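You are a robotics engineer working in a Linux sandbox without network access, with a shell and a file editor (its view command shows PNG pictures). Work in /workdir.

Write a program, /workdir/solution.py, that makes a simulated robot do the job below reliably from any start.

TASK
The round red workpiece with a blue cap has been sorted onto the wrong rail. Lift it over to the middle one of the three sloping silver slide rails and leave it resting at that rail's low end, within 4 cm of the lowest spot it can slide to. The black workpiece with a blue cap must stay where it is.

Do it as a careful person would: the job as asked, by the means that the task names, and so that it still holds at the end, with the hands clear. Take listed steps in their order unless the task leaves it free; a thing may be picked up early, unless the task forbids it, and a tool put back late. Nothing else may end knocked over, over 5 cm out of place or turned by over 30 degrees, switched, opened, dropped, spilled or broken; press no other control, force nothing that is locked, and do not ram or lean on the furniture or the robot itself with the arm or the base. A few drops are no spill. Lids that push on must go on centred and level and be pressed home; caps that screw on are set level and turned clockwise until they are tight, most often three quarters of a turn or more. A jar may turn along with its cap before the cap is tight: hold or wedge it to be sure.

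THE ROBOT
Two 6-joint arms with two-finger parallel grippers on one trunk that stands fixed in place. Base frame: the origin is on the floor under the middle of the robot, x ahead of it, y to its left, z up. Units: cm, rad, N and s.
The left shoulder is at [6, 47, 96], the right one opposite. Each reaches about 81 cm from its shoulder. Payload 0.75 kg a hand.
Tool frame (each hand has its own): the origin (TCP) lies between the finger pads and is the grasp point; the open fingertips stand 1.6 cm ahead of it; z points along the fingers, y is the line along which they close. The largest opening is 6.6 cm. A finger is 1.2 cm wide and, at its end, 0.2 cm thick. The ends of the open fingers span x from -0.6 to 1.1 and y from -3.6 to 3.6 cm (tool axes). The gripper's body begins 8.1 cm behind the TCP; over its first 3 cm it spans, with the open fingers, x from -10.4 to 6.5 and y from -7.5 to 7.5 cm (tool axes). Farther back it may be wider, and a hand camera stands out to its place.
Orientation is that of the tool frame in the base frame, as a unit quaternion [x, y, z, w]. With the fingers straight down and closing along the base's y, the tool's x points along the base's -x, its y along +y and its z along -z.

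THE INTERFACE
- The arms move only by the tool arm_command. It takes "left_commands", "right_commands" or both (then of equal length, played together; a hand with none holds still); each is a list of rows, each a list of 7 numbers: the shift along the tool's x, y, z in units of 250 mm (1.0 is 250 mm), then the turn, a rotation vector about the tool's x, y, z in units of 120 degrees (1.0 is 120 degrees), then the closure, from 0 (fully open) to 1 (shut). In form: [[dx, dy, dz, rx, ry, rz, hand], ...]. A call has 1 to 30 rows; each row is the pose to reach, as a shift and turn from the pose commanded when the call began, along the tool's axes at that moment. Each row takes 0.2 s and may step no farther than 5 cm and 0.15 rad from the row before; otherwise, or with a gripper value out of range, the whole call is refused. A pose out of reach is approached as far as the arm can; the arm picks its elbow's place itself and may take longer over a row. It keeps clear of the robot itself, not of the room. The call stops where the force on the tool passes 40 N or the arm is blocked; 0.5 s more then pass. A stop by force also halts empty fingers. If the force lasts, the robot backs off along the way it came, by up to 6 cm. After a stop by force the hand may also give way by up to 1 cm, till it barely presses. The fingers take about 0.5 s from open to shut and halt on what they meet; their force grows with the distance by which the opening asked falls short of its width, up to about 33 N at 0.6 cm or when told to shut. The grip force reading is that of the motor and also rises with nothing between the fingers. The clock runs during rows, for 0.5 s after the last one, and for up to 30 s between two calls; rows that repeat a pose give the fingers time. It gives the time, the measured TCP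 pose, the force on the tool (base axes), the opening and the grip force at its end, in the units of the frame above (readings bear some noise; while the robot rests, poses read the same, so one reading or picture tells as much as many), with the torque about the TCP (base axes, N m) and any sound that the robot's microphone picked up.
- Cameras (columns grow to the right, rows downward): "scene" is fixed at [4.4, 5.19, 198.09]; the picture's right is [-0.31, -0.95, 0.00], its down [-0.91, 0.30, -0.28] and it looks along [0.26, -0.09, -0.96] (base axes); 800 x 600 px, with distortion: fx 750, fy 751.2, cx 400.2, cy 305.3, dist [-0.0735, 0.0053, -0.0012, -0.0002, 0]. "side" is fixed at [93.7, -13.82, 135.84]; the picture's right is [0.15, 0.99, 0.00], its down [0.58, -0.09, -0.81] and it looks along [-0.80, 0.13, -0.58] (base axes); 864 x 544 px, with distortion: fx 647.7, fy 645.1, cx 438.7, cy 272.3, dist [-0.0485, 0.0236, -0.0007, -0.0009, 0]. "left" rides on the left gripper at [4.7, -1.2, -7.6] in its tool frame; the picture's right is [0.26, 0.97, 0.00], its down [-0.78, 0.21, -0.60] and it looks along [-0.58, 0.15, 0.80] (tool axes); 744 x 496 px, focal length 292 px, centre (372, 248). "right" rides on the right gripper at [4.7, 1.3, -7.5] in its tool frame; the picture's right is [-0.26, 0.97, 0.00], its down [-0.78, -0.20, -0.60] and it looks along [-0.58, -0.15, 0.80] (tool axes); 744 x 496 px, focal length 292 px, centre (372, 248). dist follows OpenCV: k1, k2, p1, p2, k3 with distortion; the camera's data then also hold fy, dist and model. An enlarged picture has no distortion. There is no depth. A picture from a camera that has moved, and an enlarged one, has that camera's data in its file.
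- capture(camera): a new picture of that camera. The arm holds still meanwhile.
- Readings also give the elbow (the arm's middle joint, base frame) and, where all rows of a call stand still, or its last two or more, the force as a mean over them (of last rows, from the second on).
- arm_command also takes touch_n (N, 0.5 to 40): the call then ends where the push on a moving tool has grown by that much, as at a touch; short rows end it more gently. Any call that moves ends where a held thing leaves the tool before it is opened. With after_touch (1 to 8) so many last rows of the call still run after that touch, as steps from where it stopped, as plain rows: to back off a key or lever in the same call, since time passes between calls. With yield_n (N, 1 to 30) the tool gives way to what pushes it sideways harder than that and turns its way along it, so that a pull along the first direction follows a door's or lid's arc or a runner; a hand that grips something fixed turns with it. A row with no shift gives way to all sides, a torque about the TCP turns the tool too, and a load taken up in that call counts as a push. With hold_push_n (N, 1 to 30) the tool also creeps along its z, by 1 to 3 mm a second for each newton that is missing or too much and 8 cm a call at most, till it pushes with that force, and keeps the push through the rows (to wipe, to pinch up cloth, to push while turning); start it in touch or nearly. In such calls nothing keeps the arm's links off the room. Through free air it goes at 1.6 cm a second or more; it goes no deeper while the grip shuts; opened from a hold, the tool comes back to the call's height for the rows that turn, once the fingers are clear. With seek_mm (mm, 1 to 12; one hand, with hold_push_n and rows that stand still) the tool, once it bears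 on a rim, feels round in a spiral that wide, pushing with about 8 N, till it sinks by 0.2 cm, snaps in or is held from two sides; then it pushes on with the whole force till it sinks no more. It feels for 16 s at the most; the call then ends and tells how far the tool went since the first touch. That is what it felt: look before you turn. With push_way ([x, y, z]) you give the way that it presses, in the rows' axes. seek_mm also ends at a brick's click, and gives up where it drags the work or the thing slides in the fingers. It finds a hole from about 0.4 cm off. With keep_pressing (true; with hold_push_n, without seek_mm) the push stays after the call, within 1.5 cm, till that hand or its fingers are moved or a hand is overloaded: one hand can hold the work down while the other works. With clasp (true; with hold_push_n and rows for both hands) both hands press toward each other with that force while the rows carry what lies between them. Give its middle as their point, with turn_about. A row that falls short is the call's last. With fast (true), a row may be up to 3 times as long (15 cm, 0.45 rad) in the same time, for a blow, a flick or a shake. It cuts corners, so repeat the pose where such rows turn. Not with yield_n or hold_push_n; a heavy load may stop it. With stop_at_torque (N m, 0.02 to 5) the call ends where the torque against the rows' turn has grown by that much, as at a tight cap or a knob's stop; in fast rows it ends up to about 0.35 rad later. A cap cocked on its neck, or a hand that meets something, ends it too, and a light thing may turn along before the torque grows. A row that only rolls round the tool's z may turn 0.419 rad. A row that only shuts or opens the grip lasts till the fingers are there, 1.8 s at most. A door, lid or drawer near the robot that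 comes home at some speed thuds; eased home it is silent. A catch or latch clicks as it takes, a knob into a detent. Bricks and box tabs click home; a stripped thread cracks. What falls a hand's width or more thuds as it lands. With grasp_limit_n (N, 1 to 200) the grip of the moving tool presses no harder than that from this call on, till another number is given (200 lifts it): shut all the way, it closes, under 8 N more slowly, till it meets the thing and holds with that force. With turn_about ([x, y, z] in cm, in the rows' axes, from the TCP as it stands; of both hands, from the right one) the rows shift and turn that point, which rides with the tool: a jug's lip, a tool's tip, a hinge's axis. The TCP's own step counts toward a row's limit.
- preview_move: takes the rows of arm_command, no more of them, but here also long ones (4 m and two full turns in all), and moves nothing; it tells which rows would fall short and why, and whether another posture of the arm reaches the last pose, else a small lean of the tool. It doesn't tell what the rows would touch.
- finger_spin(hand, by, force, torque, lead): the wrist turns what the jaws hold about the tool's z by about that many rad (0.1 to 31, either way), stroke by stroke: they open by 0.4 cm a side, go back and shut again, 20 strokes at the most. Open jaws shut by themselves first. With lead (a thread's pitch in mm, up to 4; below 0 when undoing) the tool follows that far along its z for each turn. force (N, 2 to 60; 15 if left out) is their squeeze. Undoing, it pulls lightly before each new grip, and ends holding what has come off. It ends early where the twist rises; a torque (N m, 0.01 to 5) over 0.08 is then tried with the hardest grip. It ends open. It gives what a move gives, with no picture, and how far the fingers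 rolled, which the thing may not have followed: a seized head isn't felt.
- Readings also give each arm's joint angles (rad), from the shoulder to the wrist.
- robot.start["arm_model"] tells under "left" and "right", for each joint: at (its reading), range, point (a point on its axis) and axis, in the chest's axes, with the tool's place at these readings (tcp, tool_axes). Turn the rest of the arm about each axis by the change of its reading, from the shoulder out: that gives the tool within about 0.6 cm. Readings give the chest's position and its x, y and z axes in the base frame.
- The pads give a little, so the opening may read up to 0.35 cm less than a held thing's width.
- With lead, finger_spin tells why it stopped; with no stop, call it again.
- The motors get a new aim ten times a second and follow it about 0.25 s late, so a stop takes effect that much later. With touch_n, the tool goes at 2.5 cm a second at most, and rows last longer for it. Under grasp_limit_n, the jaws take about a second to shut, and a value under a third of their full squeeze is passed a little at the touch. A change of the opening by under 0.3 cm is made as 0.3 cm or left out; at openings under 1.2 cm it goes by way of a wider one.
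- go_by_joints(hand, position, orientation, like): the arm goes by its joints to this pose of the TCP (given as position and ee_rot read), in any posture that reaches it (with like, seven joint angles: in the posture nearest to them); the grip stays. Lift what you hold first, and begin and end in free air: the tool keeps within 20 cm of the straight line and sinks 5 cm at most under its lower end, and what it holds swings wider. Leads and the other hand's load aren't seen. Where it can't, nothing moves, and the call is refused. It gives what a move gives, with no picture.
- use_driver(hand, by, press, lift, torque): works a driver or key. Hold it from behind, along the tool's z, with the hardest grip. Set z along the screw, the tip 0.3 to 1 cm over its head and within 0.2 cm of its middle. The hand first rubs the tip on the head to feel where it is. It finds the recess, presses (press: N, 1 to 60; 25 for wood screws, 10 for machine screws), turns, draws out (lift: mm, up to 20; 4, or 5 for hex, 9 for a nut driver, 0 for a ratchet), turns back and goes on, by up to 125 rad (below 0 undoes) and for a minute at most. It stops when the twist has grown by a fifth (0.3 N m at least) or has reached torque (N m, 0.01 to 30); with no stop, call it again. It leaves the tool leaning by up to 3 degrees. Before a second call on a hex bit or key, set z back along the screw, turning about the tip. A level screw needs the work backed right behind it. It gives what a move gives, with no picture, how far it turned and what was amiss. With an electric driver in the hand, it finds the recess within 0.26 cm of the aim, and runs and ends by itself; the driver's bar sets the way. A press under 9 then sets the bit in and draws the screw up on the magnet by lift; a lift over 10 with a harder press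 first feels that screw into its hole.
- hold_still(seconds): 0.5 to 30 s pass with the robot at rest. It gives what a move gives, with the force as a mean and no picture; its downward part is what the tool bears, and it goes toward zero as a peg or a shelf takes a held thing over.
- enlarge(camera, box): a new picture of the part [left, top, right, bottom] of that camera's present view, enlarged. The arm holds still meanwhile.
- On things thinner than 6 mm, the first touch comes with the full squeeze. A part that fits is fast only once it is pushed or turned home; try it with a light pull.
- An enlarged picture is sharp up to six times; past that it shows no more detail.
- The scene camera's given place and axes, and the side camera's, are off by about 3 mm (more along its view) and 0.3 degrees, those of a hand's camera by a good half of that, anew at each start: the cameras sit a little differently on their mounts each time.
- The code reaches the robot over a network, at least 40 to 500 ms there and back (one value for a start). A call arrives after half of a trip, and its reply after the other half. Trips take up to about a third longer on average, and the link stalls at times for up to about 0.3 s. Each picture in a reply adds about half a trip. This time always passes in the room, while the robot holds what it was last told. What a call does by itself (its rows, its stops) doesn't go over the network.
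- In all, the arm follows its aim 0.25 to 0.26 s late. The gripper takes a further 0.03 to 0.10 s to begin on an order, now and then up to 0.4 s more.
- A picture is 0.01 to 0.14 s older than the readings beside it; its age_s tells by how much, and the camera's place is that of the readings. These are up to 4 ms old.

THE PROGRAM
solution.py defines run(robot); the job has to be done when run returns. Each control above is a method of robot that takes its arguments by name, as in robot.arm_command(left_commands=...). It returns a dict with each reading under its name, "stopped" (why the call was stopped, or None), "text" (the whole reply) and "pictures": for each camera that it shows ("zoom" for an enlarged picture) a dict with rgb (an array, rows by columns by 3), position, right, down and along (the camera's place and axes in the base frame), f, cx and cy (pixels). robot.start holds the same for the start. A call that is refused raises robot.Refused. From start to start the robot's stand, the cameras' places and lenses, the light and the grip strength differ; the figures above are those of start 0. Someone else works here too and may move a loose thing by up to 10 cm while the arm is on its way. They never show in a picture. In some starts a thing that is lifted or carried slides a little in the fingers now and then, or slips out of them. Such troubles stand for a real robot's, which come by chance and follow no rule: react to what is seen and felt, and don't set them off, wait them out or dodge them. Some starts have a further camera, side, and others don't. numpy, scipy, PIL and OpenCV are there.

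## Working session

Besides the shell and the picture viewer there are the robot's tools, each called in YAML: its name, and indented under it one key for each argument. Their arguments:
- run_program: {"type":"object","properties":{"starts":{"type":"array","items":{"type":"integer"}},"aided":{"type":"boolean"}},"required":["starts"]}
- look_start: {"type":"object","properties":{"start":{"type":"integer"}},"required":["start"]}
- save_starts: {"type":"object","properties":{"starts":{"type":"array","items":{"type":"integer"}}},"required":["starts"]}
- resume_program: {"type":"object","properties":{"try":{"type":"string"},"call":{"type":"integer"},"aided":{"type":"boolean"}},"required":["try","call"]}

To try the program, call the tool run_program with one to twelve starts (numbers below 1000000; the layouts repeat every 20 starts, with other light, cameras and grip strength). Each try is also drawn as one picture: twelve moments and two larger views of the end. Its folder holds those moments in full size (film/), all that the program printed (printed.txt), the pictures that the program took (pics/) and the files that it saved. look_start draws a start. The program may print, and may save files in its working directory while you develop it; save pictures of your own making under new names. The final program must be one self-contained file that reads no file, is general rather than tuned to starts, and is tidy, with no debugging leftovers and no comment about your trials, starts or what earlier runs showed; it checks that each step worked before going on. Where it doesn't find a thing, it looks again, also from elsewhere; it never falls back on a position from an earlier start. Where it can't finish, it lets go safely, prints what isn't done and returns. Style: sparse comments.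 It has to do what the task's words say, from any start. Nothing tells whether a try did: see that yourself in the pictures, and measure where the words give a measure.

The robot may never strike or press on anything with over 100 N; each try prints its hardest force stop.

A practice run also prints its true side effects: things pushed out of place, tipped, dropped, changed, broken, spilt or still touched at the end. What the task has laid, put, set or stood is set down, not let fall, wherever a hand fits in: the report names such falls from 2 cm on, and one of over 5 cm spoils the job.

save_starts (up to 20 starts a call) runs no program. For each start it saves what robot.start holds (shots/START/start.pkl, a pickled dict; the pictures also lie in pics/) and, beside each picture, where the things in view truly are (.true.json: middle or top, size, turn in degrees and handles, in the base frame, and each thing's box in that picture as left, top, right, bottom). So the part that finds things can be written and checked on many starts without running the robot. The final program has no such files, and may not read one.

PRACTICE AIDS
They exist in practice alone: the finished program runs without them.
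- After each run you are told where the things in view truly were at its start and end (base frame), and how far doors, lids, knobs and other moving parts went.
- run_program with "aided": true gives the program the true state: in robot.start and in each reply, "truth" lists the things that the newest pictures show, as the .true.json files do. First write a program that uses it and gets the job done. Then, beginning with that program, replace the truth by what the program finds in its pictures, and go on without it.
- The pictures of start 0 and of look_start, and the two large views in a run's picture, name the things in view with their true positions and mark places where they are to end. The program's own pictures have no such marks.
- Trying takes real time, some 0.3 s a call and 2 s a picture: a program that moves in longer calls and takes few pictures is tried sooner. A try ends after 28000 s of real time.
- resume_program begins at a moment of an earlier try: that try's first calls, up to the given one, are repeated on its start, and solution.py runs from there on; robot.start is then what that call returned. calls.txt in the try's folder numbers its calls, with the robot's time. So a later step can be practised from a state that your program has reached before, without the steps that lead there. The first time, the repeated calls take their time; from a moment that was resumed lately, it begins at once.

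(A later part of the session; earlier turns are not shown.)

View /workdir/dev/m.jpg

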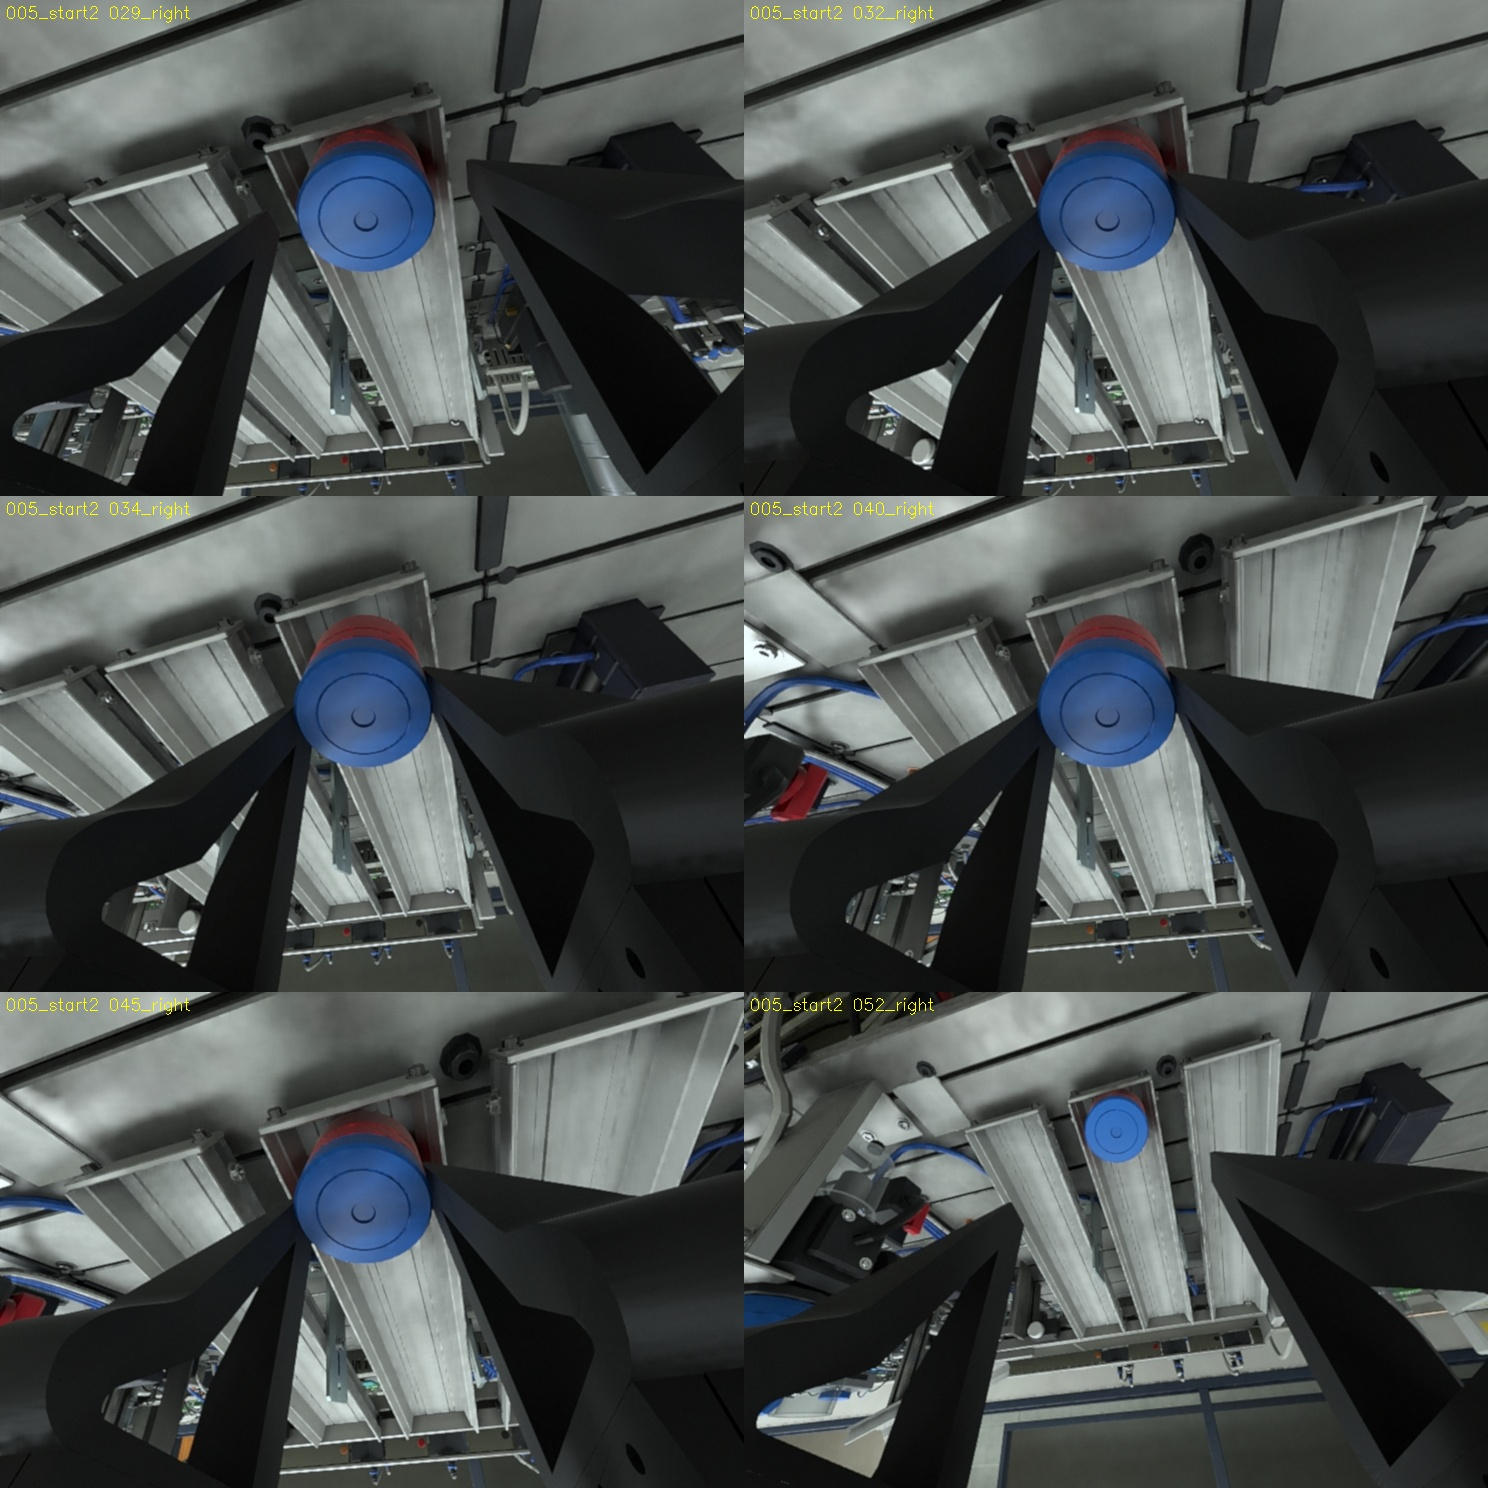

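View /workdir/runs/005_start2/film.png

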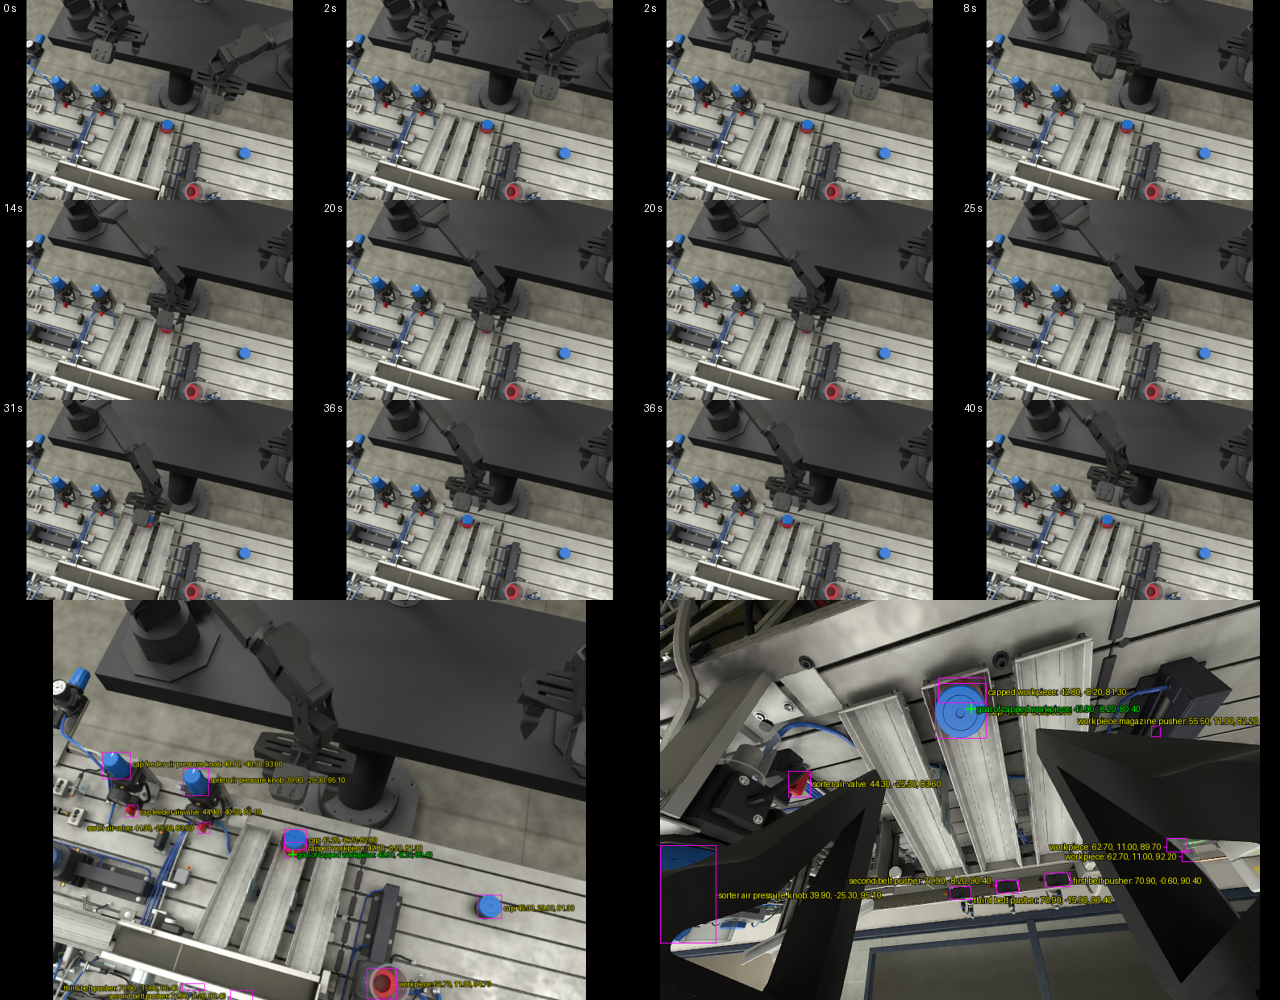

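run_program:
  starts: [0,1,3,4,5,6,7,8,9,10]
  aided: true

```text
start 0: the program ran to its end; ended at 46 s after 46 calls; force stops 0; side effects: none; picture: runs/006_start0/film.png
truly, at the start (base frame, cm): capped workpiece middle [37.8, -0.6, 81.3], turned -90.0 degrees; second slide rail top [47.3, -8.2, 83.6], turned -90.0 degrees; sorter air pressure knob middle [34.9, -25.3, 95.1], turned to 1440.0 degrees (shut 0.0, open 2400.0); cap middle [37.2, -0.6, 82.8], turned -90.0 degrees; workpiece middle [57.7, 11.0, 94.7], turned 25.0 degrees; workpiece middle [57.7, 11.0, 92.2], turned 2.0 degrees; workpiece middle [57.7, 11.0, 89.7], turned -21.0 degrees; sorter air valve middle [39.3, -25.3, 83.6], turned to 90.0 degrees (shut 0.0, open 90.0); workpiece middle [57.7, 11.0, 87.2], turned -44.0 degrees; cap feeder air pressure knob middle [35.0, -40.5, 93.6], turned to 1440.0 degrees (shut 0.0, open 2400.0); cap middle [40.0, 29.0, 81.3], turned -90.0 degrees; workpiece middle [57.7, 11.0, 82.2], turned -90.0 degrees; capped workpiece middle [40.0, 29.0, 79.7], turned -90.0 degrees; first belt pusher middle [65.9, -0.6, 90.4], slid to 0.0 (shut 0.0, open 6.2); second belt pusher middle [65.9, -8.2, 90.4], slid to 0.0 (shut 0.0, open 6.2); cap feeder air valve middle [39.4, -40.5, 82.1], turned to 90.0 degrees (shut 0.0, open 90.0)
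truly, at the end (base frame, cm): capped workpiece middle [37.8, -8.2, 81.3], turned -88.0 degrees; second slide rail top [47.3, -8.2, 83.6], turned -90.0 degrees; cap middle [37.2, -8.2, 82.8], turned -88.0 degrees; sorter air pressure knob middle [34.9, -25.3, 95.1], turned to 1440.0 degrees (shut 0.0, open 2400.0); sorter air valve middle [39.3, -25.3, 83.6], turned to 90.0 degrees (shut 0.0, open 90.0); workpiece magazine pusher middle [50.5, 11.0, 82.2], slid to 0.0 (shut 0.0, open 8.0); workpiece middle [57.7, 11.0, 94.7], turned 25.0 degrees; workpiece middle [57.7, 11.0, 92.2], turned 2.0 degrees; workpiece middle [57.7, 11.0, 89.7], turned -21.0 degrees; workpiece middle [57.7, 11.0, 87.2], turned -44.0 degrees; cap middle [40.0, 29.0, 81.3], turned -90.0 degrees; cap feeder air pressure knob middle [35.0, -40.5, 93.6], turned to 1440.0 degrees (shut 0.0, open 2400.0); second belt pusher middle [65.9, -8.2, 90.4], slid to 0.0 (shut 0.0, open 6.2); workpiece middle [57.7, 11.0, 82.2], turned -90.0 degrees; first belt pusher middle [65.9, -0.6, 90.4], slid to 0.0 (shut 0.0, open 6.2); third belt pusher middle [65.9, -15.9, 90.4], slid to 0.0 (shut 0.0, open 6.2)
truly, parts that move: sorter air pressure knob turns from 0 (shut) to 2400 (open) degrees: 1440 at the start, 1440 to 1440 on the way, 1440 at the end; sorter air valve turns from 0 (shut) to 90 (open) degrees: 90 at the start, 90 to 90 on the way, 90 at the end; cap feeder air pressure knob turns from 0 (shut) to 2400 (open) degrees: 1440 at the start, 1440 to 1440 on the way, 1440 at the end; first belt pusher slides from 0 (shut) to 62 (open) mm: 0 at the start, 0 to 0 on the way, 0 at the end; second belt pusher slides from 0 (shut) to 62 (open) mm: 0 at the start, 0 to 0 on the way, 0 at the end;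 cap feeder air valve turns from 0 (shut) to 90 (open) degrees: 90 at the start, 90 to 90 on the way, 90 at the end; third belt pusher slides from 0 (shut) to 62 (open) mm: 0 at the start, 0 to 0 on the way, 0 at the end; workpiece magazine pusher slides from 0 (shut) to 80 (open) mm: 0 at the start, 0 to 0 on the way, 0 at the end
None

start 1: the program crashed; ended at 14 s after 10 calls; force stops 0; side effects: none; picture: runs/006_start1/film.png
truly, at the start (base frame, cm): capped workpiece middle [47.8, -0.6, 81.3], turned -90.0 degrees; second slide rail top [57.3, -8.2, 83.6], turned -90.0 degrees; sorter air pressure knob middle [44.9, -25.3, 95.1], turned to 1440.0 degrees (shut 0.0, open 2400.0); sorter air valve middle [49.3, -25.3, 83.6], turned to 90.0 degrees (shut 0.0, open 90.0); cap feeder air pressure knob middle [45.0, -40.5, 93.6], turned to 1440.0 degrees (shut 0.0, open 2400.0); cap middle [47.2, -0.6, 82.8], turned -90.0 degrees; cap feeder air valve middle [49.4, -40.5, 82.1], turned to 90.0 degrees (shut 0.0, open 90.0); cap middle [50.0, 29.0, 81.3], turned -90.0 degrees; third belt pusher middle [75.9, -15.9, 90.4], slid to 0.0 (shut 0.0, open 6.2); capped workpiece middle [50.0, 29.0, 79.7], turned -90.0 degrees; workpiece magazine pusher middle [60.5, 11.0, 82.2], slid to 0.0 (shut 0.0, open 8.0); second belt pusher middle [75.9, -8.2, 90.4], slid to 0.0 (shut 0.0, open 6.2); workpiece middle [67.7, 11.0, 94.7], turned 25.0 degrees; cap middle [62.8, -48.5, 88.1], turned -5.0 degrees; workpiece middle [67.7, 11.0, 92.2], turned 2.0 degrees; cap middle [62.8, -48.5, 86.8], turned -22.0 degrees
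truly, at the end (base frame, cm): capped workpiece middle [47.8, -0.6, 81.3], turned -90.0 degrees; second slide rail top [57.3, -8.2, 83.6], turned -90.0 degrees; cap middle [47.2, -0.6, 82.8], turned -90.0 degrees; workpiece middle [67.7, 11.0, 89.7], turned -21.0 degrees; workpiece middle [67.7, 11.0, 92.2], turned 2.0 degrees; workpiece middle [67.7, 11.0, 87.2], turned -44.0 degrees; workpiece middle [67.7, 11.0, 94.7], turned 25.0 degrees; sorter air pressure knob middle [44.9, -25.3, 95.1], turned to 1440.0 degrees (shut 0.0, open 2400.0); sorter air valve middle [49.3, -25.3, 83.6], turned to 90.0 degrees (shut 0.0, open 90.0); first belt pusher middle [75.9, -0.6, 90.4], slid to 0.0 (shut 0.0, open 6.2); cap middle [50.0, 29.0, 81.3], turned -90.0 degrees; capped workpiece middle [50.0, 29.0, 79.7], turned -90.0 degrees; second belt pusher middle [75.9, -8.2, 90.4], slid to 0.0 (shut 0.0, open 6.2); third belt pusher middle [75.9, -15.9, 90.4], slid to 0.0 (shut 0.0, open 6.2); cap feeder air pressure knob middle [45.0, -40.5, 93.6], turned to 1440.0 degrees (shut 0.0, open 2400.0); cap feeder air valve middle [49.4, -40.5, 82.1], turned to 90.0 degrees (shut 0.0, open 90.0)
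truly, parts that move: sorter air pressure knob turns from 0 (shut) to 2400 (open) degrees: 1440 at the start, 1440 to 1440 on the way, 1440 at the end; sorter air valve turns from 0 (shut) to 90 (open) degrees: 90 at the start, 90 to 90 on the way, 90 at the end; cap feeder air pressure knob turns from 0 (shut) to 2400 (open) degrees: 1440 at the start, 1440 to 1440 on the way, 1440 at the end; cap feeder air valve turns from 0 (shut) to 90 (open) degrees: 90 at the start, 90 to 90 on the way, 90 at the end; third belt pusher slides from 0 (shut) to 62 (open) mm: 0 at the start, 0 to 0 on the way, 0 at the end; workpiece magazine pusher slides from 0 (shut) to 80 (open) mm: 0 at the start, 0 to 0 on the way, 0 at the end; second belt pusher slides from 0 (shut) to 62 (open) mm: 0 at the start, 0 to 0 on the way, 0 at the end; first belt pusher slides from 0 (shut) to 62 (open) mm: 0 at the start, 0 to 0 on the way, 0 at the end
  cap [ 1.83  7.54 -0.45] [ 0. -0.  1.] None
Traceback (most recent call last):
  File "solution.py", line 548, in run
    _run(spy)
    ~~~~^^^^^
  File "solution.py", line 521, in run
    job.place(job.pick(piece))
              ~~~~~~~~^^^^^^^
  File "solution.py", line 484, in pick
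    miss = (inv(self.rails) @ self.arm.tool)[:3, 3] - [piece[0, 3] + PAD_MIDDLE, piece[1, 3], height]
                                                       ~~~~~^^^^^^
TypeError: 'NoneType' object is not subscriptable

start 3: the program ran to its end; ended at 54 s after 54 calls; force stops 0; side effects: none; picture: runs/006_start3/film.png
truly, at the start (base frame, cm): capped workpiece middle [37.8, -0.6, 81.3], turned -90.0 degrees; second slide rail top [47.3, -8.2, 83.6], turned -90.0 degrees; sorter air pressure knob middle [34.9, -25.3, 95.1], turned to 1440.0 degrees (shut 0.0, open 2400.0); cap middle [37.2, -0.6, 82.8], turned -90.0 degrees; sorter air valve middle [39.3, -25.3, 83.6], turned to 90.0 degrees (shut 0.0, open 90.0); cap feeder air pressure knob middle [35.0, -40.5, 93.6], turned to 1440.0 degrees (shut 0.0, open 2400.0); workpiece middle [57.7, 11.0, 94.7], turned 25.0 degrees; workpiece middle [57.7, 11.0, 92.2], turned 2.0 degrees; cap middle [40.0, 29.0, 81.3], turned -90.0 degrees; workpiece middle [57.7, 11.0, 89.7], turned -21.0 degrees; capped workpiece middle [40.0, 29.0, 79.7], turned -90.0 degrees; workpiece middle [57.7, 11.0, 87.2], turned -44.0 degrees; cap feeder air valve middle [39.4, -40.5, 82.1], turned to 90.0 degrees (shut 0.0, open 90.0); third belt pusher middle [65.9, -15.9, 90.4], slid to 0.0 (shut 0.0, open 6.2); second belt pusher middle [65.9, -8.2, 90.4], slid to 0.0 (shut 0.0, open 6.2); first belt pusher middle [65.9, -0.6, 90.4], slid to 0.0 (shut 0.0, open 6.2)
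truly, at the end (base frame, cm): capped workpiece middle [37.7, -8.3, 81.3], turned -97.0 degrees; second slide rail top [47.3, -8.2, 83.6], turned -90.0 degrees; cap middle [37.2, -8.3, 82.8], turned -97.0 degrees; sorter air pressure knob middle [34.9, -25.3, 95.1], turned to 1440.0 degrees (shut 0.0, open 2400.0); sorter air valve middle [39.3, -25.3, 83.6], turned to 90.0 degrees (shut 0.0, open 90.0); workpiece magazine pusher middle [50.5, 11.0, 82.2], slid to 0.0 (shut 0.0, open 8.0); workpiece middle [57.7, 11.0, 94.7], turned 25.0 degrees; workpiece middle [57.7, 11.0, 92.2], turned 2.0 degrees; workpiece middle [57.7, 11.0, 89.7], turned -21.0 degrees; workpiece middle [57.7, 11.0, 87.2], turned -44.0 degrees; cap middle [40.0, 29.0, 81.3], turned -90.0 degrees; cap feeder air pressure knob middle [35.0, -40.5, 93.6], turned to 1440.0 degrees (shut 0.0, open 2400.0); second belt pusher middle [65.9, -8.2, 90.4], slid to 0.0 (shut 0.0, open 6.2); capped workpiece middle [40.0, 29.0, 79.7], turned -90.0 degrees; first belt pusher middle [65.9, -0.6, 90.4], slid to 0.0 (shut 0.0, open 6.2); third belt pusher middle [65.9, -15.9, 90.4], slid to 0.0 (shut 0.0, open 6.2)
truly, parts that move: sorter air pressure knob turns from 0 (shut) to 2400 (open) degrees: 1440 at the start, 1440 to 1440 on the way, 1440 at the end; sorter air valve turns from 0 (shut) to 90 (open) degrees: 90 at the start, 90 to 90 on the way, 90 at the end; cap feeder air pressure knob turns from 0 (shut) to 2400 (open) degrees: 1440 at the start, 1440 to 1440 on the way, 1440 at the end; cap feeder air valve turns from 0 (shut) to 90 (open) degrees: 90 at the start, 90 to 90 on the way, 90 at the end; third belt pusher slides from 0 (shut) to 62 (open) mm: 0 at the start, 0 to 0 on the way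, 0 at the end; second belt pusher slides from 0 (shut) to 62 (open) mm: 0 at the start, 0 to 0 on the way, 0 at the end; first belt pusher slides from 0 (shut) to 62 (open) mm: 0 at the start, 0 to 0 on the way, 0 at the end; workpiece magazine pusher slides from 0 (shut) to 80 (open) mm: 0 at the start, 0 to 0 on the way, 0 at the end
None

start 4: the program crashed; ended at 12 s after 8 calls; force stops 0; side effects: none; picture: runs/006_start4/film.png
truly, at the start (base frame, cm): capped workpiece middle [47.8, -0.6, 81.3], turned -90.0 degrees; second slide rail top [57.3, -8.2, 83.6], turned -90.0 degrees; sorter air pressure knob middle [44.9, -25.3, 95.1], turned to 1440.0 degrees (shut 0.0, open 2400.0); cap middle [47.2, -0.6, 82.8], turned -90.0 degrees; cap feeder air pressure knob middle [45.0, -40.5, 93.6], turned to 1440.0 degrees (shut 0.0, open 2400.0); sorter air valve middle [49.3, -25.3, 83.6], turned to 90.0 degrees (shut 0.0, open 90.0); cap middle [50.0, 29.0, 81.3], turned -90.0 degrees; cap feeder air valve middle [49.4, -40.5, 82.1], turned to 90.0 degrees (shut 0.0, open 90.0); capped workpiece middle [50.0, 29.0, 79.7], turned -90.0 degrees; workpiece middle [67.7, 11.0, 94.7], turned 25.0 degrees; workpiece middle [67.7, 11.0, 92.2], turned 2.0 degrees; workpiece middle [67.7, 11.0, 89.7], turned -21.0 degrees; workpiece middle [67.7, 11.0, 87.2], turned -44.0 degrees; workpiece middle [67.7, 11.0, 82.2], turned -90.0 degrees; cap magazine pusher middle [62.8, -41.3, 81.6], slid to 0.0 (shut 0.0, open 8.0); cap middle [62.8, -48.5, 88.1], turned -5.0 degrees
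truly, at the end (base frame, cm): capped workpiece middle [47.8, -0.6, 81.3], turned -90.0 degrees; second slide rail top [57.3, -8.2, 83.6], turned -90.0 degrees; cap middle [47.2, -0.6, 82.8], turned -90.0 degrees; sorter air pressure knob middle [44.9, -25.3, 95.1], turned to 1440.0 degrees (shut 0.0, open 2400.0); sorter air valve middle [49.3, -25.3, 83.6], turned to 90.0 degrees (shut 0.0, open 90.0); workpiece magazine pusher middle [60.5, 11.0, 82.2], slid to 0.0 (shut 0.0, open 8.0); workpiece middle [67.7, 11.0, 94.7], turned 25.0 degrees; workpiece middle [67.7, 11.0, 92.2], turned 2.0 degrees; workpiece middle [67.7, 11.0, 89.7], turned -21.0 degrees; workpiece middle [67.7, 11.0, 87.2], turned -44.0 degrees; cap feeder air pressure knob middle [45.0, -40.5, 93.6], turned to 1440.0 degrees (shut 0.0, open 2400.0); second belt pusher middle [75.9, -8.2, 90.4], slid to 0.0 (shut 0.0, open 6.2); workpiece middle [67.7, 11.0, 82.2], turned -90.0 degrees; first belt pusher middle [75.9, -0.6, 90.4], slid to 0.0 (shut 0.0, open 6.2); third belt pusher middle [75.9, -15.9, 90.4], slid to 0.0 (shut 0.0, open 6.2); cap feeder air valve middle [49.4, -40.5, 82.1], turned to 90.0 degrees (shut 0.0, open 90.0)
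truly, parts that move: sorter air pressure knob turns from 0 (shut) to 2400 (open) degrees: 1440 at the start, 1440 to 1440 on the way, 1440 at the end; cap feeder air pressure knob turns from 0 (shut) to 2400 (open) degrees: 1440 at the start, 1440 to 1440 on the way, 1440 at the end; sorter air valve turns from 0 (shut) to 90 (open) degrees: 90 at the start, 90 to 90 on the way, 90 at the end; cap feeder air valve turns from 0 (shut) to 90 (open) degrees: 90 at the start, 90 to 90 on the way, 90 at the end; cap magazine pusher slides from 0 (shut) to 80 (open) mm: 0 at the start, 0 to 0 on the way, 0 at the end; third belt pusher slides from 0 (shut) to 62 (open) mm: 0 at the start, 0 to 0 on the way, 0 at the end; second belt pusher slides from 0 (shut) to 62 (open) mm: 0 at the start, 0 to 0 on the way, 0 at the end; first belt pusher slides from 0 (shut) to 62 (open) mm: 0 at the start, 0 to 0 on the way, 0 at the end
  cap [ 2.26  7.71 -0.36] [-0.  0.  1.] None
Traceback (most recent call last):
  File "solution.py", line 548, in run
    _run(spy)
    ~~~~^^^^^
  File "solution.py", line 521, in run
    job.place(job.pick(piece))
              ~~~~~~~~^^^^^^^
  File "solution.py", line 480, in pick
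    goal = pose(SQUARE, [piece[0, 3] + PAD_MIDDLE, piece[1, 3], height])
                         ~~~~~^^^^^^
TypeError: 'NoneType' object is not subscriptable

start 5: the program crashed; ended at 14 s after 10 calls; force stops 0; side effects: none; picture: runs/006_start5/film.png
truly, at the start (base frame, cm): capped workpiece middle [42.8, -0.6, 81.3], turned -90.0 degrees; second slide rail top [52.4, -8.2, 83.6], turned -90.0 degrees; cap middle [42.2, -0.6, 82.8], turned -90.0 degrees; sorter air pressure knob middle [39.9, -25.3, 95.1], turned to 1440.0 degrees (shut 0.0, open 2400.0); workpiece middle [62.7, 11.0, 94.7], turned 25.0 degrees; workpiece middle [62.7, 11.0, 92.2], turned 2.0 degrees; workpiece middle [62.7, 11.0, 89.7], turned -21.0 degrees; workpiece middle [62.7, 11.0, 87.2], turned -44.0 degrees; cap middle [45.0, 29.0, 81.3], turned -90.0 degrees; sorter air valve middle [44.3, -25.3, 83.6], turned to 90.0 degrees (shut 0.0, open 90.0); capped workpiece middle [45.0, 29.0, 79.7], turned -90.0 degrees; cap feeder air pressure knob middle [40.0, -40.5, 93.6], turned to 1440.0 degrees (shut 0.0, open 2400.0); first belt pusher middle [70.9, -0.6, 90.4], slid to 0.0 (shut 0.0, open 6.2); second belt pusher middle [70.9, -8.2, 90.4], slid to 0.0 (shut 0.0, open 6.2); cap feeder air valve middle [44.4, -40.5, 82.1], turned to 90.0 degrees (shut 0.0, open 90.0); third belt pusher middle [70.9, -15.9, 90.4], slid to 0.0 (shut 0.0, open 6.2)
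truly, at the end (base frame, cm): capped workpiece middle [42.8, -0.6, 81.3], turned -90.0 degrees; second slide rail top [52.4, -8.2, 83.6], turned -90.0 degrees; cap middle [42.2, -0.6, 82.8], turned -90.0 degrees; workpiece middle [62.7, 11.0, 89.7], turned -21.0 degrees; workpiece middle [62.7, 11.0, 92.2], turned 2.0 degrees; workpiece middle [62.7, 11.0, 87.2], turned -44.0 degrees; sorter air pressure knob middle [39.9, -25.3, 95.1], turned to 1440.0 degrees (shut 0.0, open 2400.0); workpiece middle [62.7, 11.0, 94.7], turned 25.0 degrees; sorter air valve middle [44.3, -25.3, 83.6], turned to 90.0 degrees (shut 0.0, open 90.0); first belt pusher middle [70.9, -0.6, 90.4], slid to 0.0 (shut 0.0, open 6.2); cap middle [45.0, 29.0, 81.3], turned -90.0 degrees; capped workpiece middle [45.0, 29.0, 79.7], turned -90.0 degrees; second belt pusher middle [70.9, -8.2, 90.4], slid to 0.0 (shut 0.0, open 6.2); third belt pusher middle [70.9, -15.9, 90.4], slid to 0.0 (shut 0.0, open 6.2); cap feeder air pressure knob middle [40.0, -40.5, 93.6], turned to 1440.0 degrees (shut 0.0, open 2400.0); cap feeder air valve middle [44.4, -40.5, 82.1], turned to 90.0 degrees (shut 0.0, open 90.0)
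truly, parts that move: sorter air pressure knob turns from 0 (shut) to 2400 (open) degrees: 1440 at the start, 1440 to 1440 on the way, 1440 at the end; sorter air valve turns from 0 (shut) to 90 (open) degrees: 90 at the start, 90 to 90 on the way, 90 at the end; cap feeder air pressure knob turns from 0 (shut) to 2400 (open) degrees: 1440 at the start, 1440 to 1440 on the way, 1440 at the end; first belt pusher slides from 0 (shut) to 62 (open) mm: 0 at the start, 0 to 0 on the way, 0 at the end; second belt pusher slides from 0 (shut) to 62 (open) mm: 0 at the start, 0 to 0 on the way, 0 at the end; cap feeder air valve turns from 0 (shut) to 90 (open) degrees: 90 at the start, 90 to 90 on the way, 90 at the end; third belt pusher slides from 0 (shut) to 62 (open) mm: 0 at the start, 0 to 0 on the way, 0 at the end; workpiece magazine pusher slides from 0 (shut) to 80 (open) mm: 0 at the start, 0 to 0 on the way, 0 at the end
  cap [ 2.32  7.58 -0.42] [ 0. -0.  1.] None
Traceback (most recent call last):
  File "solution.py", line 548, in run
    _run(spy)
    ~~~~^^^^^
  File "solution.py", line 521, in run
    job.place(job.pick(piece))
              ~~~~~~~~^^^^^^^
  File "solution.py", line 484, in pick
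    miss = (inv(self.rails) @ self.arm.tool)[:3, 3] - [piece[0, 3] + PAD_MIDDLE, piece[1, 3], height]
                                                       ~~~~~^^^^^^
TypeError: 'NoneType' object is not subscriptable

start 6: the program crashed; ended at 17 s after 10 calls; force stops 0; side effects: none; picture: runs/006_start6/film.png
truly, at the start (base frame, cm): capped workpiece middle [37.8, -0.6, 81.3], turned -90.0 degrees; second slide rail top [47.3, -8.2, 83.6], turned -90.0 degrees; sorter air pressure knob middle [34.9, -25.3, 95.1], turned to 1440.0 degrees (shut 0.0, open 2400.0); cap middle [37.2, -0.6, 82.8], turned -90.0 degrees; workpiece middle [57.7, 11.0, 94.7], turned 25.0 degrees; workpiece middle [57.7, 11.0, 92.2], turned 2.0 degrees; workpiece magazine pusher middle [50.5, 11.0, 82.2], slid to 0.0 (shut 0.0, open 8.0); sorter air valve middle [39.3, -25.3, 83.6], turned to 90.0 degrees (shut 0.0, open 90.0); cap feeder air pressure knob middle [35.0, -40.5, 93.6], turned to 1440.0 degrees (shut 0.0, open 2400.0); workpiece middle [57.7, 11.0, 89.7], turned -21.0 degrees; workpiece middle [57.7, 11.0, 87.2], turned -44.0 degrees; cap middle [40.0, 29.0, 81.3], turned -90.0 degrees; capped workpiece middle [40.0, 29.0, 79.7], turned -90.0 degrees; workpiece middle [57.7, 11.0, 82.2], turned -90.0 degrees; cap feeder air valve middle [39.4, -40.5, 82.1], turned to 90.0 degrees (shut 0.0, open 90.0); first belt pusher middle [65.9, -0.6, 90.4], slid to 0.0 (shut 0.0, open 6.2)
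truly, at the end (base frame, cm): capped workpiece middle [37.8, -0.6, 81.3], turned -90.0 degrees; second slide rail top [47.3, -8.2, 83.6], turned -90.0 degrees; cap middle [37.2, -0.6, 82.8], turned -90.0 degrees; sorter air pressure knob middle [34.9, -25.3, 95.1], turned to 1440.0 degrees (shut 0.0, open 2400.0); workpiece middle [57.7, 11.0, 89.7], turned -21.0 degrees; workpiece middle [57.7, 11.0, 92.2], turned 2.0 degrees; workpiece middle [57.7, 11.0, 87.2], turned -44.0 degrees; sorter air valve middle [39.3, -25.3, 83.6], turned to 90.0 degrees (shut 0.0, open 90.0); workpiece middle [57.7, 11.0, 94.7], turned 25.0 degrees; workpiece middle [57.7, 11.0, 82.2], turned -90.0 degrees; cap middle [40.0, 29.0, 81.3], turned -90.0 degrees; first belt pusher middle [65.9, -0.6, 90.4], slid to 0.0 (shut 0.0, open 6.2); capped workpiece middle [40.0, 29.0, 79.7], turned -90.0 degrees; second belt pusher middle [65.9, -8.2, 90.4], slid to 0.0 (shut 0.0, open 6.2); third belt pusher middle [65.9, -15.9, 90.4], slid to 0.0 (shut 0.0, open 6.2); cap feeder air pressure knob middle [35.0, -40.5, 93.6], turned to 1440.0 degrees (shut 0.0, open 2400.0)
truly, parts that move: sorter air pressure knob turns from 0 (shut) to 2400 (open) degrees: 1440 at the start, 1440 to 1440 on the way, 1440 at the end; workpiece magazine pusher slides from 0 (shut) to 80 (open) mm: 0 at the start, 0 to 0 on the way, 0 at the end; sorter air valve turns from 0 (shut) to 90 (open) degrees: 90 at the start, 90 to 90 on the way, 90 at the end; cap feeder air pressure knob turns from 0 (shut) to 2400 (open) degrees: 1440 at the start, 1440 to 1440 on the way, 1440 at the end; cap feeder air valve turns from 0 (shut) to 90 (open) degrees: 90 at the start, 90 to 90 on the way, 90 at the end; first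 belt pusher slides from 0 (shut) to 62 (open) mm: 0 at the start, 0 to 0 on the way, 0 at the end; third belt pusher slides from 0 (shut) to 62 (open) mm: 0 at the start, 0 to 0 on the way, 0 at the end; second belt pusher slides from 0 (shut) to 62 (open) mm: 0 at the start, 0 to 0 on the way, 0 at the end
  cap [ 2.31  7.58 -0.41] [ 0. -0.  1.] None
Traceback (most recent call last):
  File "solution.py", line 548, in run
    _run(spy)
    ~~~~^^^^^
  File "solution.py", line 521, in run
    job.place(job.pick(piece))
              ~~~~~~~~^^^^^^^
  File "solution.py", line 484, in pick
    miss = (inv(self.rails) @ self.arm.tool)[:3, 3] - [piece[0, 3] + PAD_MIDDLE, piece[1, 3], height]
                                                       ~~~~~^^^^^^
TypeError: 'NoneType' object is not subscriptable

start 7: the program crashed; ended at 14 s after 10 calls; force stops 0; side effects: none; picture: runs/006_start7/film.png
truly, at the start (base frame, cm): capped workpiece middle [47.8, -0.6, 81.3], turned -90.0 degrees; second slide rail top [57.3, -8.2, 83.6], turned -90.0 degrees; sorter air pressure knob middle [44.9, -25.3, 95.1], turned to 1440.0 degrees (shut 0.0, open 2400.0); cap feeder air pressure knob middle [45.0, -40.5, 93.6], turned to 1440.0 degrees (shut 0.0, open 2400.0); sorter air valve middle [49.3, -25.3, 83.6], turned to 90.0 degrees (shut 0.0, open 90.0); cap middle [47.2, -0.6, 82.8], turned -90.0 degrees; cap middle [50.0, 29.0, 81.3], turned -90.0 degrees; capped workpiece middle [50.0, 29.0, 79.7], turned -90.0 degrees; cap feeder air valve middle [49.4, -40.5, 82.1], turned to 90.0 degrees (shut 0.0, open 90.0); workpiece middle [67.7, 11.0, 94.7], turned 25.0 degrees; workpiece middle [67.7, 11.0, 92.2], turned 2.0 degrees; workpiece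 middle [67.7, 11.0, 89.7], turned -21.0 degrees; workpiece middle [67.7, 11.0, 87.2], turned -44.0 degrees; cap magazine pusher middle [62.8, -41.3, 81.6], slid to 0.0 (shut 0.0, open 8.0); cap middle [62.8, -48.5, 88.1], turned -5.0 degrees; cap middle [62.8, -48.5, 86.8], turned -22.0 degrees
truly, at the end (base frame, cm): capped workpiece middle [47.8, -0.6, 81.3], turned -90.0 degrees; second slide rail top [57.3, -8.2, 83.6], turned -90.0 degrees; cap middle [47.2, -0.6, 82.8], turned -90.0 degrees; workpiece middle [67.7, 11.0, 89.7], turned -21.0 degrees; workpiece middle [67.7, 11.0, 92.2], turned 2.0 degrees; sorter air pressure knob middle [44.9, -25.3, 95.1], turned to 1440.0 degrees (shut 0.0, open 2400.0); workpiece middle [67.7, 11.0, 87.2], turned -44.0 degrees; workpiece middle [67.7, 11.0, 94.7], turned 25.0 degrees; sorter air valve middle [49.3, -25.3, 83.6], turned to 90.0 degrees (shut 0.0, open 90.0); first belt pusher middle [75.9, -0.6, 90.4], slid to 0.0 (shut 0.0, open 6.2); cap middle [50.0, 29.0, 81.3], turned -90.0 degrees; capped workpiece middle [50.0, 29.0, 79.7], turned -90.0 degrees; second belt pusher middle [75.9, -8.2, 90.4], slid to 0.0 (shut 0.0, open 6.2); third belt pusher middle [75.9, -15.9, 90.4], slid to 0.0 (shut 0.0, open 6.2); cap feeder air pressure knob middle [45.0, -40.5, 93.6], turned to 1440.0 degrees (shut 0.0, open 2400.0); cap feeder air valve middle [49.4, -40.5, 82.1], turned to 90.0 degrees (shut 0.0, open 90.0)
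truly, parts that move: sorter air pressure knob turns from 0 (shut) to 2400 (open) degrees: 1440 at the start, 1440 to 1440 on the way, 1440 at the end; cap feeder air pressure knob turns from 0 (shut) to 2400 (open) degrees: 1440 at the start, 1440 to 1440 on the way, 1440 at the end; sorter air valve turns from 0 (shut) to 90 (open) degrees: 90 at the start, 90 to 90 on the way, 90 at the end; cap feeder air valve turns from 0 (shut) to 90 (open) degrees: 90 at the start, 90 to 90 on the way, 90 at the end; cap magazine pusher slides from 0 (shut) to 80 (open) mm: 0 at the start, 0 to 0 on the way, 0 at the end; third belt pusher slides from 0 (shut) to 62 (open) mm: 0 at the start, 0 to 0 on the way, 0 at the end; second belt pusher slides from 0 (shut) to 62 (open) mm: 0 at the start, 0 to 0 on the way, 0 at the end; first belt pusher slides from 0 (shut) to 62 (open) mm: 0 at the start, 0 to 0 on the way, 0 at the end
  cap [ 2.33  7.57 -0.46] [ 0. -0.  1.] None
Traceback (most recent call last):
  File "solution.py", line 548, in run
    _run(spy)
    ~~~~^^^^^
  File "solution.py", line 521, in run
    job.place(job.pick(piece))
              ~~~~~~~~^^^^^^^
  File "solution.py", line 484, in pick
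    miss = (inv(self.rails) @ self.arm.tool)[:3, 3] - [piece[0, 3] + PAD_MIDDLE, piece[1, 3], height]
                                                       ~~~~~^^^^^^
TypeError: 'NoneType' object is not subscriptable

start 8: the program crashed; ended at 16 s after 10 calls; force stops 0; side effects: none; picture: runs/006_start8/film.png
truly, at the start (base frame, cm): capped workpiece middle [42.8, -0.6, 81.3], turned -90.0 degrees; second slide rail top [52.3, -8.2, 83.6], turned -90.0 degrees; sorter air pressure knob middle [39.9, -25.3, 95.1], turned to 1440.0 degrees (shut 0.0, open 2400.0); cap feeder air pressure knob middle [40.0, -40.5, 93.6], turned to 1440.0 degrees (shut 0.0, open 2400.0); cap middle [42.2, -0.6, 82.8], turned -90.0 degrees; sorter air valve middle [44.3, -25.3, 83.6], turned to 90.0 degrees (shut 0.0, open 90.0); cap middle [45.0, 29.0, 81.3], turned -90.0 degrees; capped workpiece middle [45.0, 29.0, 79.7], turned -90.0 degrees; workpiece middle [62.7, 11.0, 94.7], turned 25.0 degrees; workpiece middle [62.7, 11.0, 92.2], turned 2.0 degrees; workpiece middle [62.7, 11.0, 89.7], turned -21.0 degrees; cap feeder air valve middle [44.4, -40.5, 82.1], turned to 90.0 degrees (shut 0.0, open 90.0); workpiece middle [62.7, 11.0, 87.2], turned -44.0 degrees; cap magazine pusher middle [57.8, -41.3, 81.6], slid to 0.0 (shut 0.0, open 8.0); cap middle [57.8, -48.5, 88.1], turned -5.0 degrees; cap middle [57.8, -48.5, 86.8], turned -22.0 degrees
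truly, at the end (base frame, cm): capped workpiece middle [42.8, -0.6, 81.3], turned -90.0 degrees; second slide rail top [52.3, -8.2, 83.6], turned -90.0 degrees; cap middle [42.2, -0.6, 82.8], turned -90.0 degrees; workpiece middle [62.7, 11.0, 89.7], turned -21.0 degrees; workpiece middle [62.7, 11.0, 92.2], turned 2.0 degrees; workpiece middle [62.7, 11.0, 87.2], turned -44.0 degrees; sorter air pressure knob middle [39.9, -25.3, 95.1], turned to 1440.0 degrees (shut 0.0, open 2400.0); workpiece middle [62.7, 11.0, 94.7], turned 25.0 degrees; sorter air valve middle [44.3, -25.3, 83.6], turned to 90.0 degrees (shut 0.0, open 90.0); first belt pusher middle [70.9, -0.6, 90.4], slid to 0.0 (shut 0.0, open 6.2); cap middle [45.0, 29.0, 81.3], turned -90.0 degrees; second belt pusher middle [70.9, -8.2, 90.4], slid to 0.0 (shut 0.0, open 6.2); capped workpiece middle [45.0, 29.0, 79.7], turned -90.0 degrees; third belt pusher middle [70.9, -15.9, 90.4], slid to 0.0 (shut 0.0, open 6.2); cap feeder air pressure knob middle [40.0, -40.5, 93.6], turned to 1440.0 degrees (shut 0.0, open 2400.0); cap feeder air valve middle [44.4, -40.5, 82.1], turned to 90.0 degrees (shut 0.0, open 90.0)
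truly, parts that move: sorter air pressure knob turns from 0 (shut) to 2400 (open) degrees: 1440 at the start, 1440 to 1440 on the way, 1440 at the end; cap feeder air pressure knob turns from 0 (shut) to 2400 (open) degrees: 1440 at the start, 1440 to 1440 on the way, 1440 at the end; sorter air valve turns from 0 (shut) to 90 (open) degrees: 90 at the start, 90 to 90 on the way, 90 at the end; cap feeder air valve turns from 0 (shut) to 90 (open) degrees: 90 at the start, 90 to 90 on the way, 90 at the end; cap magazine pusher slides from 0 (shut) to 80 (open) mm: 0 at the start, 0 to 0 on the way, 0 at the end; third belt pusher slides from 0 (shut) to 62 (open) mm: 0 at the start, 0 to 0 on the way, 0 at the end; second belt pusher slides from 0 (shut) to 62 (open) mm: 0 at the start, 0 to 0 on the way, 0 at the end; first belt pusher slides from 0 (shut) to 62 (open) mm: 0 at the start, 0 to 0 on the way, 0 at the end
  cap [ 2.28  7.58 -0.34] [ 0. -0.  1.] None
Traceback (most recent call last):
  File "solution.py", line 548, in run
    _run(spy)
    ~~~~^^^^^
  File "solution.py", line 521, in run
    job.place(job.pick(piece))
              ~~~~~~~~^^^^^^^
  File "solution.py", line 484, in pick
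    miss = (inv(self.rails) @ self.arm.tool)[:3, 3] - [piece[0, 3] + PAD_MIDDLE, piece[1, 3], height]
                                                       ~~~~~^^^^^^
TypeError: 'NoneType' object is not subscriptable

start 9: the program crashed; ended at 13 s after 8 calls; force stops 0; side effects: none; picture: runs/006_start9/film.png
truly, at the start (base frame, cm): capped workpiece middle [37.8, -0.6, 81.3], turned -90.0 degrees; second slide rail top [47.3, -8.2, 83.6], turned -90.0 degrees; sorter air pressure knob middle [34.9, -25.3, 95.1], turned to 1440.0 degrees (shut 0.0, open 2400.0); cap feeder air pressure knob middle [35.0, -40.5, 93.6], turned to 1440.0 degrees (shut 0.0, open 2400.0); sorter air valve middle [39.3, -25.3, 83.6], turned to 90.0 degrees (shut 0.0, open 90.0); cap middle [37.2, -0.6, 82.8], turned -90.0 degrees; cap feeder air valve middle [39.4, -40.5, 82.1], turned to 90.0 degrees (shut 0.0, open 90.0); workpiece middle [57.7, 11.0, 94.7], turned 25.0 degrees; workpiece magazine pusher middle [50.5, 11.0, 82.2], slid to 0.0 (shut 0.0, open 8.0); workpiece middle [57.7, 11.0, 92.2], turned 2.0 degrees; workpiece middle [57.7, 11.0, 89.7], turned -21.0 degrees; third belt pusher middle [65.9, -15.9, 90.4], slid to 0.0 (shut 0.0, open 6.2); cap magazine pusher middle [52.8, -41.3, 81.6], slid to 0.0 (shut 0.0, open 8.0); workpiece middle [57.7, 11.0, 87.2], turned -44.0 degrees; cap middle [40.0, 29.0, 81.3], turned -90.0 degrees; cap middle [52.8, -48.5, 88.1], turned -5.0 degrees
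truly, at the end (base frame, cm): capped workpiece middle [37.8, -0.6, 81.3], turned -90.0 degrees; second slide rail top [47.3, -8.2, 83.6], turned -90.0 degrees; cap middle [37.2, -0.6, 82.8], turned -90.0 degrees; sorter air pressure knob middle [34.9, -25.3, 95.1], turned to 1440.0 degrees (shut 0.0, open 2400.0); sorter air valve middle [39.3, -25.3, 83.6], turned to 90.0 degrees (shut 0.0, open 90.0); workpiece magazine pusher middle [50.5, 11.0, 82.2], slid to 0.0 (shut 0.0, open 8.0); workpiece middle [57.7, 11.0, 94.7], turned 25.0 degrees; workpiece middle [57.7, 11.0, 92.2], turned 2.0 degrees; workpiece middle [57.7, 11.0, 89.7], turned -21.0 degrees; workpiece middle [57.7, 11.0, 87.2], turned -44.0 degrees; cap middle [40.0, 29.0, 81.3], turned -90.0 degrees; cap feeder air pressure knob middle [35.0, -40.5, 93.6], turned to 1440.0 degrees (shut 0.0, open 2400.0); capped workpiece middle [40.0, 29.0, 79.7], turned -90.0 degrees; second belt pusher middle [65.9, -8.2, 90.4], slid to 0.0 (shut 0.0, open 6.2); first belt pusher middle [65.9, -0.6, 90.4], slid to 0.0 (shut 0.0, open 6.2); third belt pusher middle [65.9, -15.9, 90.4], slid to 0.0 (shut 0.0, open 6.2)
truly, parts that move: sorter air pressure knob turns from 0 (shut) to 2400 (open) degrees: 1440 at the start, 1440 to 1440 on the way, 1440 at the end; cap feeder air pressure knob turns from 0 (shut) to 2400 (open) degrees: 1440 at the start, 1440 to 1440 on the way, 1440 at the end; sorter air valve turns from 0 (shut) to 90 (open) degrees: 90 at the start, 90 to 90 on the way, 90 at the end; cap feeder air valve turns from 0 (shut) to 90 (open) degrees: 90 at the start, 90 to 90 on the way, 90 at the end; workpiece magazine pusher slides from 0 (shut) to 80 (open) mm: 0 at the start, 0 to 0 on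 the way, 0 at the end; third belt pusher slides from 0 (shut) to 62 (open) mm: 0 at the start, 0 to 0 on the way, 0 at the end; cap magazine pusher slides from 0 (shut) to 80 (open) mm: 0 at the start, 0 to 0 on the way, 0 at the end; second belt pusher slides from 0 (shut) to 62 (open) mm: 0 at the start, 0 to 0 on the way, 0 at the end
  cap [ 2.28  7.69 -0.37] [0. 0. 1.] None
Traceback (most recent call last):
  File "solution.py", line 548, in run
    _run(spy)
    ~~~~^^^^^
  File "solution.py", line 521, in run
    job.place(job.pick(piece))
              ~~~~~~~~^^^^^^^
  File "solution.py", line 480, in pick
    goal = pose(SQUARE, [piece[0, 3] + PAD_MIDDLE, piece[1, 3], height])
                         ~~~~~^^^^^^
TypeError: 'NoneType' object is not subscriptable

start 10: the program crashed; ended at 14 s after 10 calls; force stops 0; side effects: none; picture: runs/006_start10/film.png
truly, at the start (base frame, cm): capped workpiece middle [47.8, -0.6, 81.3], turned -90.0 degrees; second slide rail top [57.3, -8.2, 83.6], turned -90.0 degrees; sorter air pressure knob middle [44.9, -25.3, 95.1], turned to 1440.0 degrees (shut 0.0, open 2400.0); cap middle [47.2, -0.6, 82.8], turned -90.0 degrees; cap feeder air pressure knob middle [45.0, -40.5, 93.6], turned to 1440.0 degrees (shut 0.0, open 2400.0); sorter air valve middle [49.3, -25.3, 83.6], turned to 90.0 degrees (shut 0.0, open 90.0); cap middle [50.0, 29.0, 81.3], turned -90.0 degrees; capped workpiece middle [50.0, 29.0, 79.7], turned -90.0 degrees; cap feeder air valve middle [49.4, -40.5, 82.1], turned to 90.0 degrees (shut 0.0, open 90.0); workpiece middle [67.7, 11.0, 94.7], turned 25.0 degrees; workpiece middle [67.7, 11.0, 92.2], turned 2.0 degrees; workpiece middle [67.7, 11.0, 89.7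], turned -21.0 degrees; workpiece middle [67.7, 11.0, 87.2], turned -44.0 degrees; workpiece middle [67.7, 11.0, 82.2], turned -90.0 degrees; cap magazine pusher middle [62.8, -41.3, 81.6], slid to 0.0 (shut 0.0, open 8.0); cap middle [62.8, -48.5, 88.1], turned -5.0 degrees
truly, at the end (base frame, cm): capped workpiece middle [47.8, -0.6, 81.3], turned -90.0 degrees; second slide rail top [57.3, -8.2, 83.6], turned -90.0 degrees; cap middle [47.2, -0.6, 82.8], turned -90.0 degrees; workpiece middle [67.7, 11.0, 89.7], turned -21.0 degrees; workpiece middle [67.7, 11.0, 92.2], turned 2.0 degrees; sorter air pressure knob middle [44.9, -25.3, 95.1], turned to 1440.0 degrees (shut 0.0, open 2400.0); workpiece middle [67.7, 11.0, 87.2], turned -44.0 degrees; workpiece middle [67.7, 11.0, 94.7], turned 25.0 degrees; sorter air valve middle [49.3, -25.3, 83.6], turned to 90.0 degrees (shut 0.0, open 90.0); workpiece middle [67.7, 11.0, 82.2], turned -90.0 degrees; cap middle [50.0, 29.0, 81.3], turned -90.0 degrees; first belt pusher middle [75.9, -0.6, 90.4], slid to 0.0 (shut 0.0, open 6.2); capped workpiece middle [50.0, 29.0, 79.7], turned -90.0 degrees; second belt pusher middle [75.9, -8.2, 90.4], slid to 0.0 (shut 0.0, open 6.2); third belt pusher middle [75.9, -15.9, 90.4], slid to 0.0 (shut 0.0, open 6.2); cap feeder air pressure knob middle [45.0, -40.5, 93.6], turned to 1440.0 degrees (shut 0.0, open 2400.0)
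truly, parts that move: sorter air pressure knob turns from 0 (shut) to 2400 (open) degrees: 1440 at the start, 1440 to 1440 on the way, 1440 at the end; cap feeder air pressure knob turns from 0 (shut) to 2400 (open) degrees: 1440 at the start, 1440 to 1440 on the way, 1440 at the end; sorter air valve turns from 0 (shut) to 90 (open) degrees: 90 at the start, 90 to 90 on the way, 90 at the end; cap feeder air valve turns from 0 (shut) to 90 (open) degrees: 90 at the start, 90 to 90 on the way, 90 at the end; cap magazine pusher slides from 0 (shut) to 80 (open) mm: 0 at the start, 0 to 0 on the way, 0 at the end; third belt pusher slides from 0 (shut) to 62 (open) mm: 0 at the start, 0 to 0 on the way, 0 at the end; second belt pusher slides from 0 (shut) to 62 (open) mm: 0 at the start, 0 to 0 on the way, 0 at the end; first belt pusher slides from 0 (shut) to 62 (open) mm: 0 at the start, 0 to 0 on the way, 0 at the end
  cap [ 2.3   7.58 -0.42] [ 0. -0.  1.] None
Traceback (most recent call last):
  File "solution.py", line 548, in run
    _run(spy)
    ~~~~^^^^^
  File "solution.py", line 521, in run
    job.place(job.pick(piece))
              ~~~~~~~~^^^^^^^
  File "solution.py", line 484, in pick
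    miss = (inv(self.rails) @ self.arm.tool)[:3, 3] - [piece[0, 3] + PAD_MIDDLE, piece[1, 3], height]
                                                       ~~~~~^^^^^^
TypeError: 'NoneType' object is not subscriptable
```

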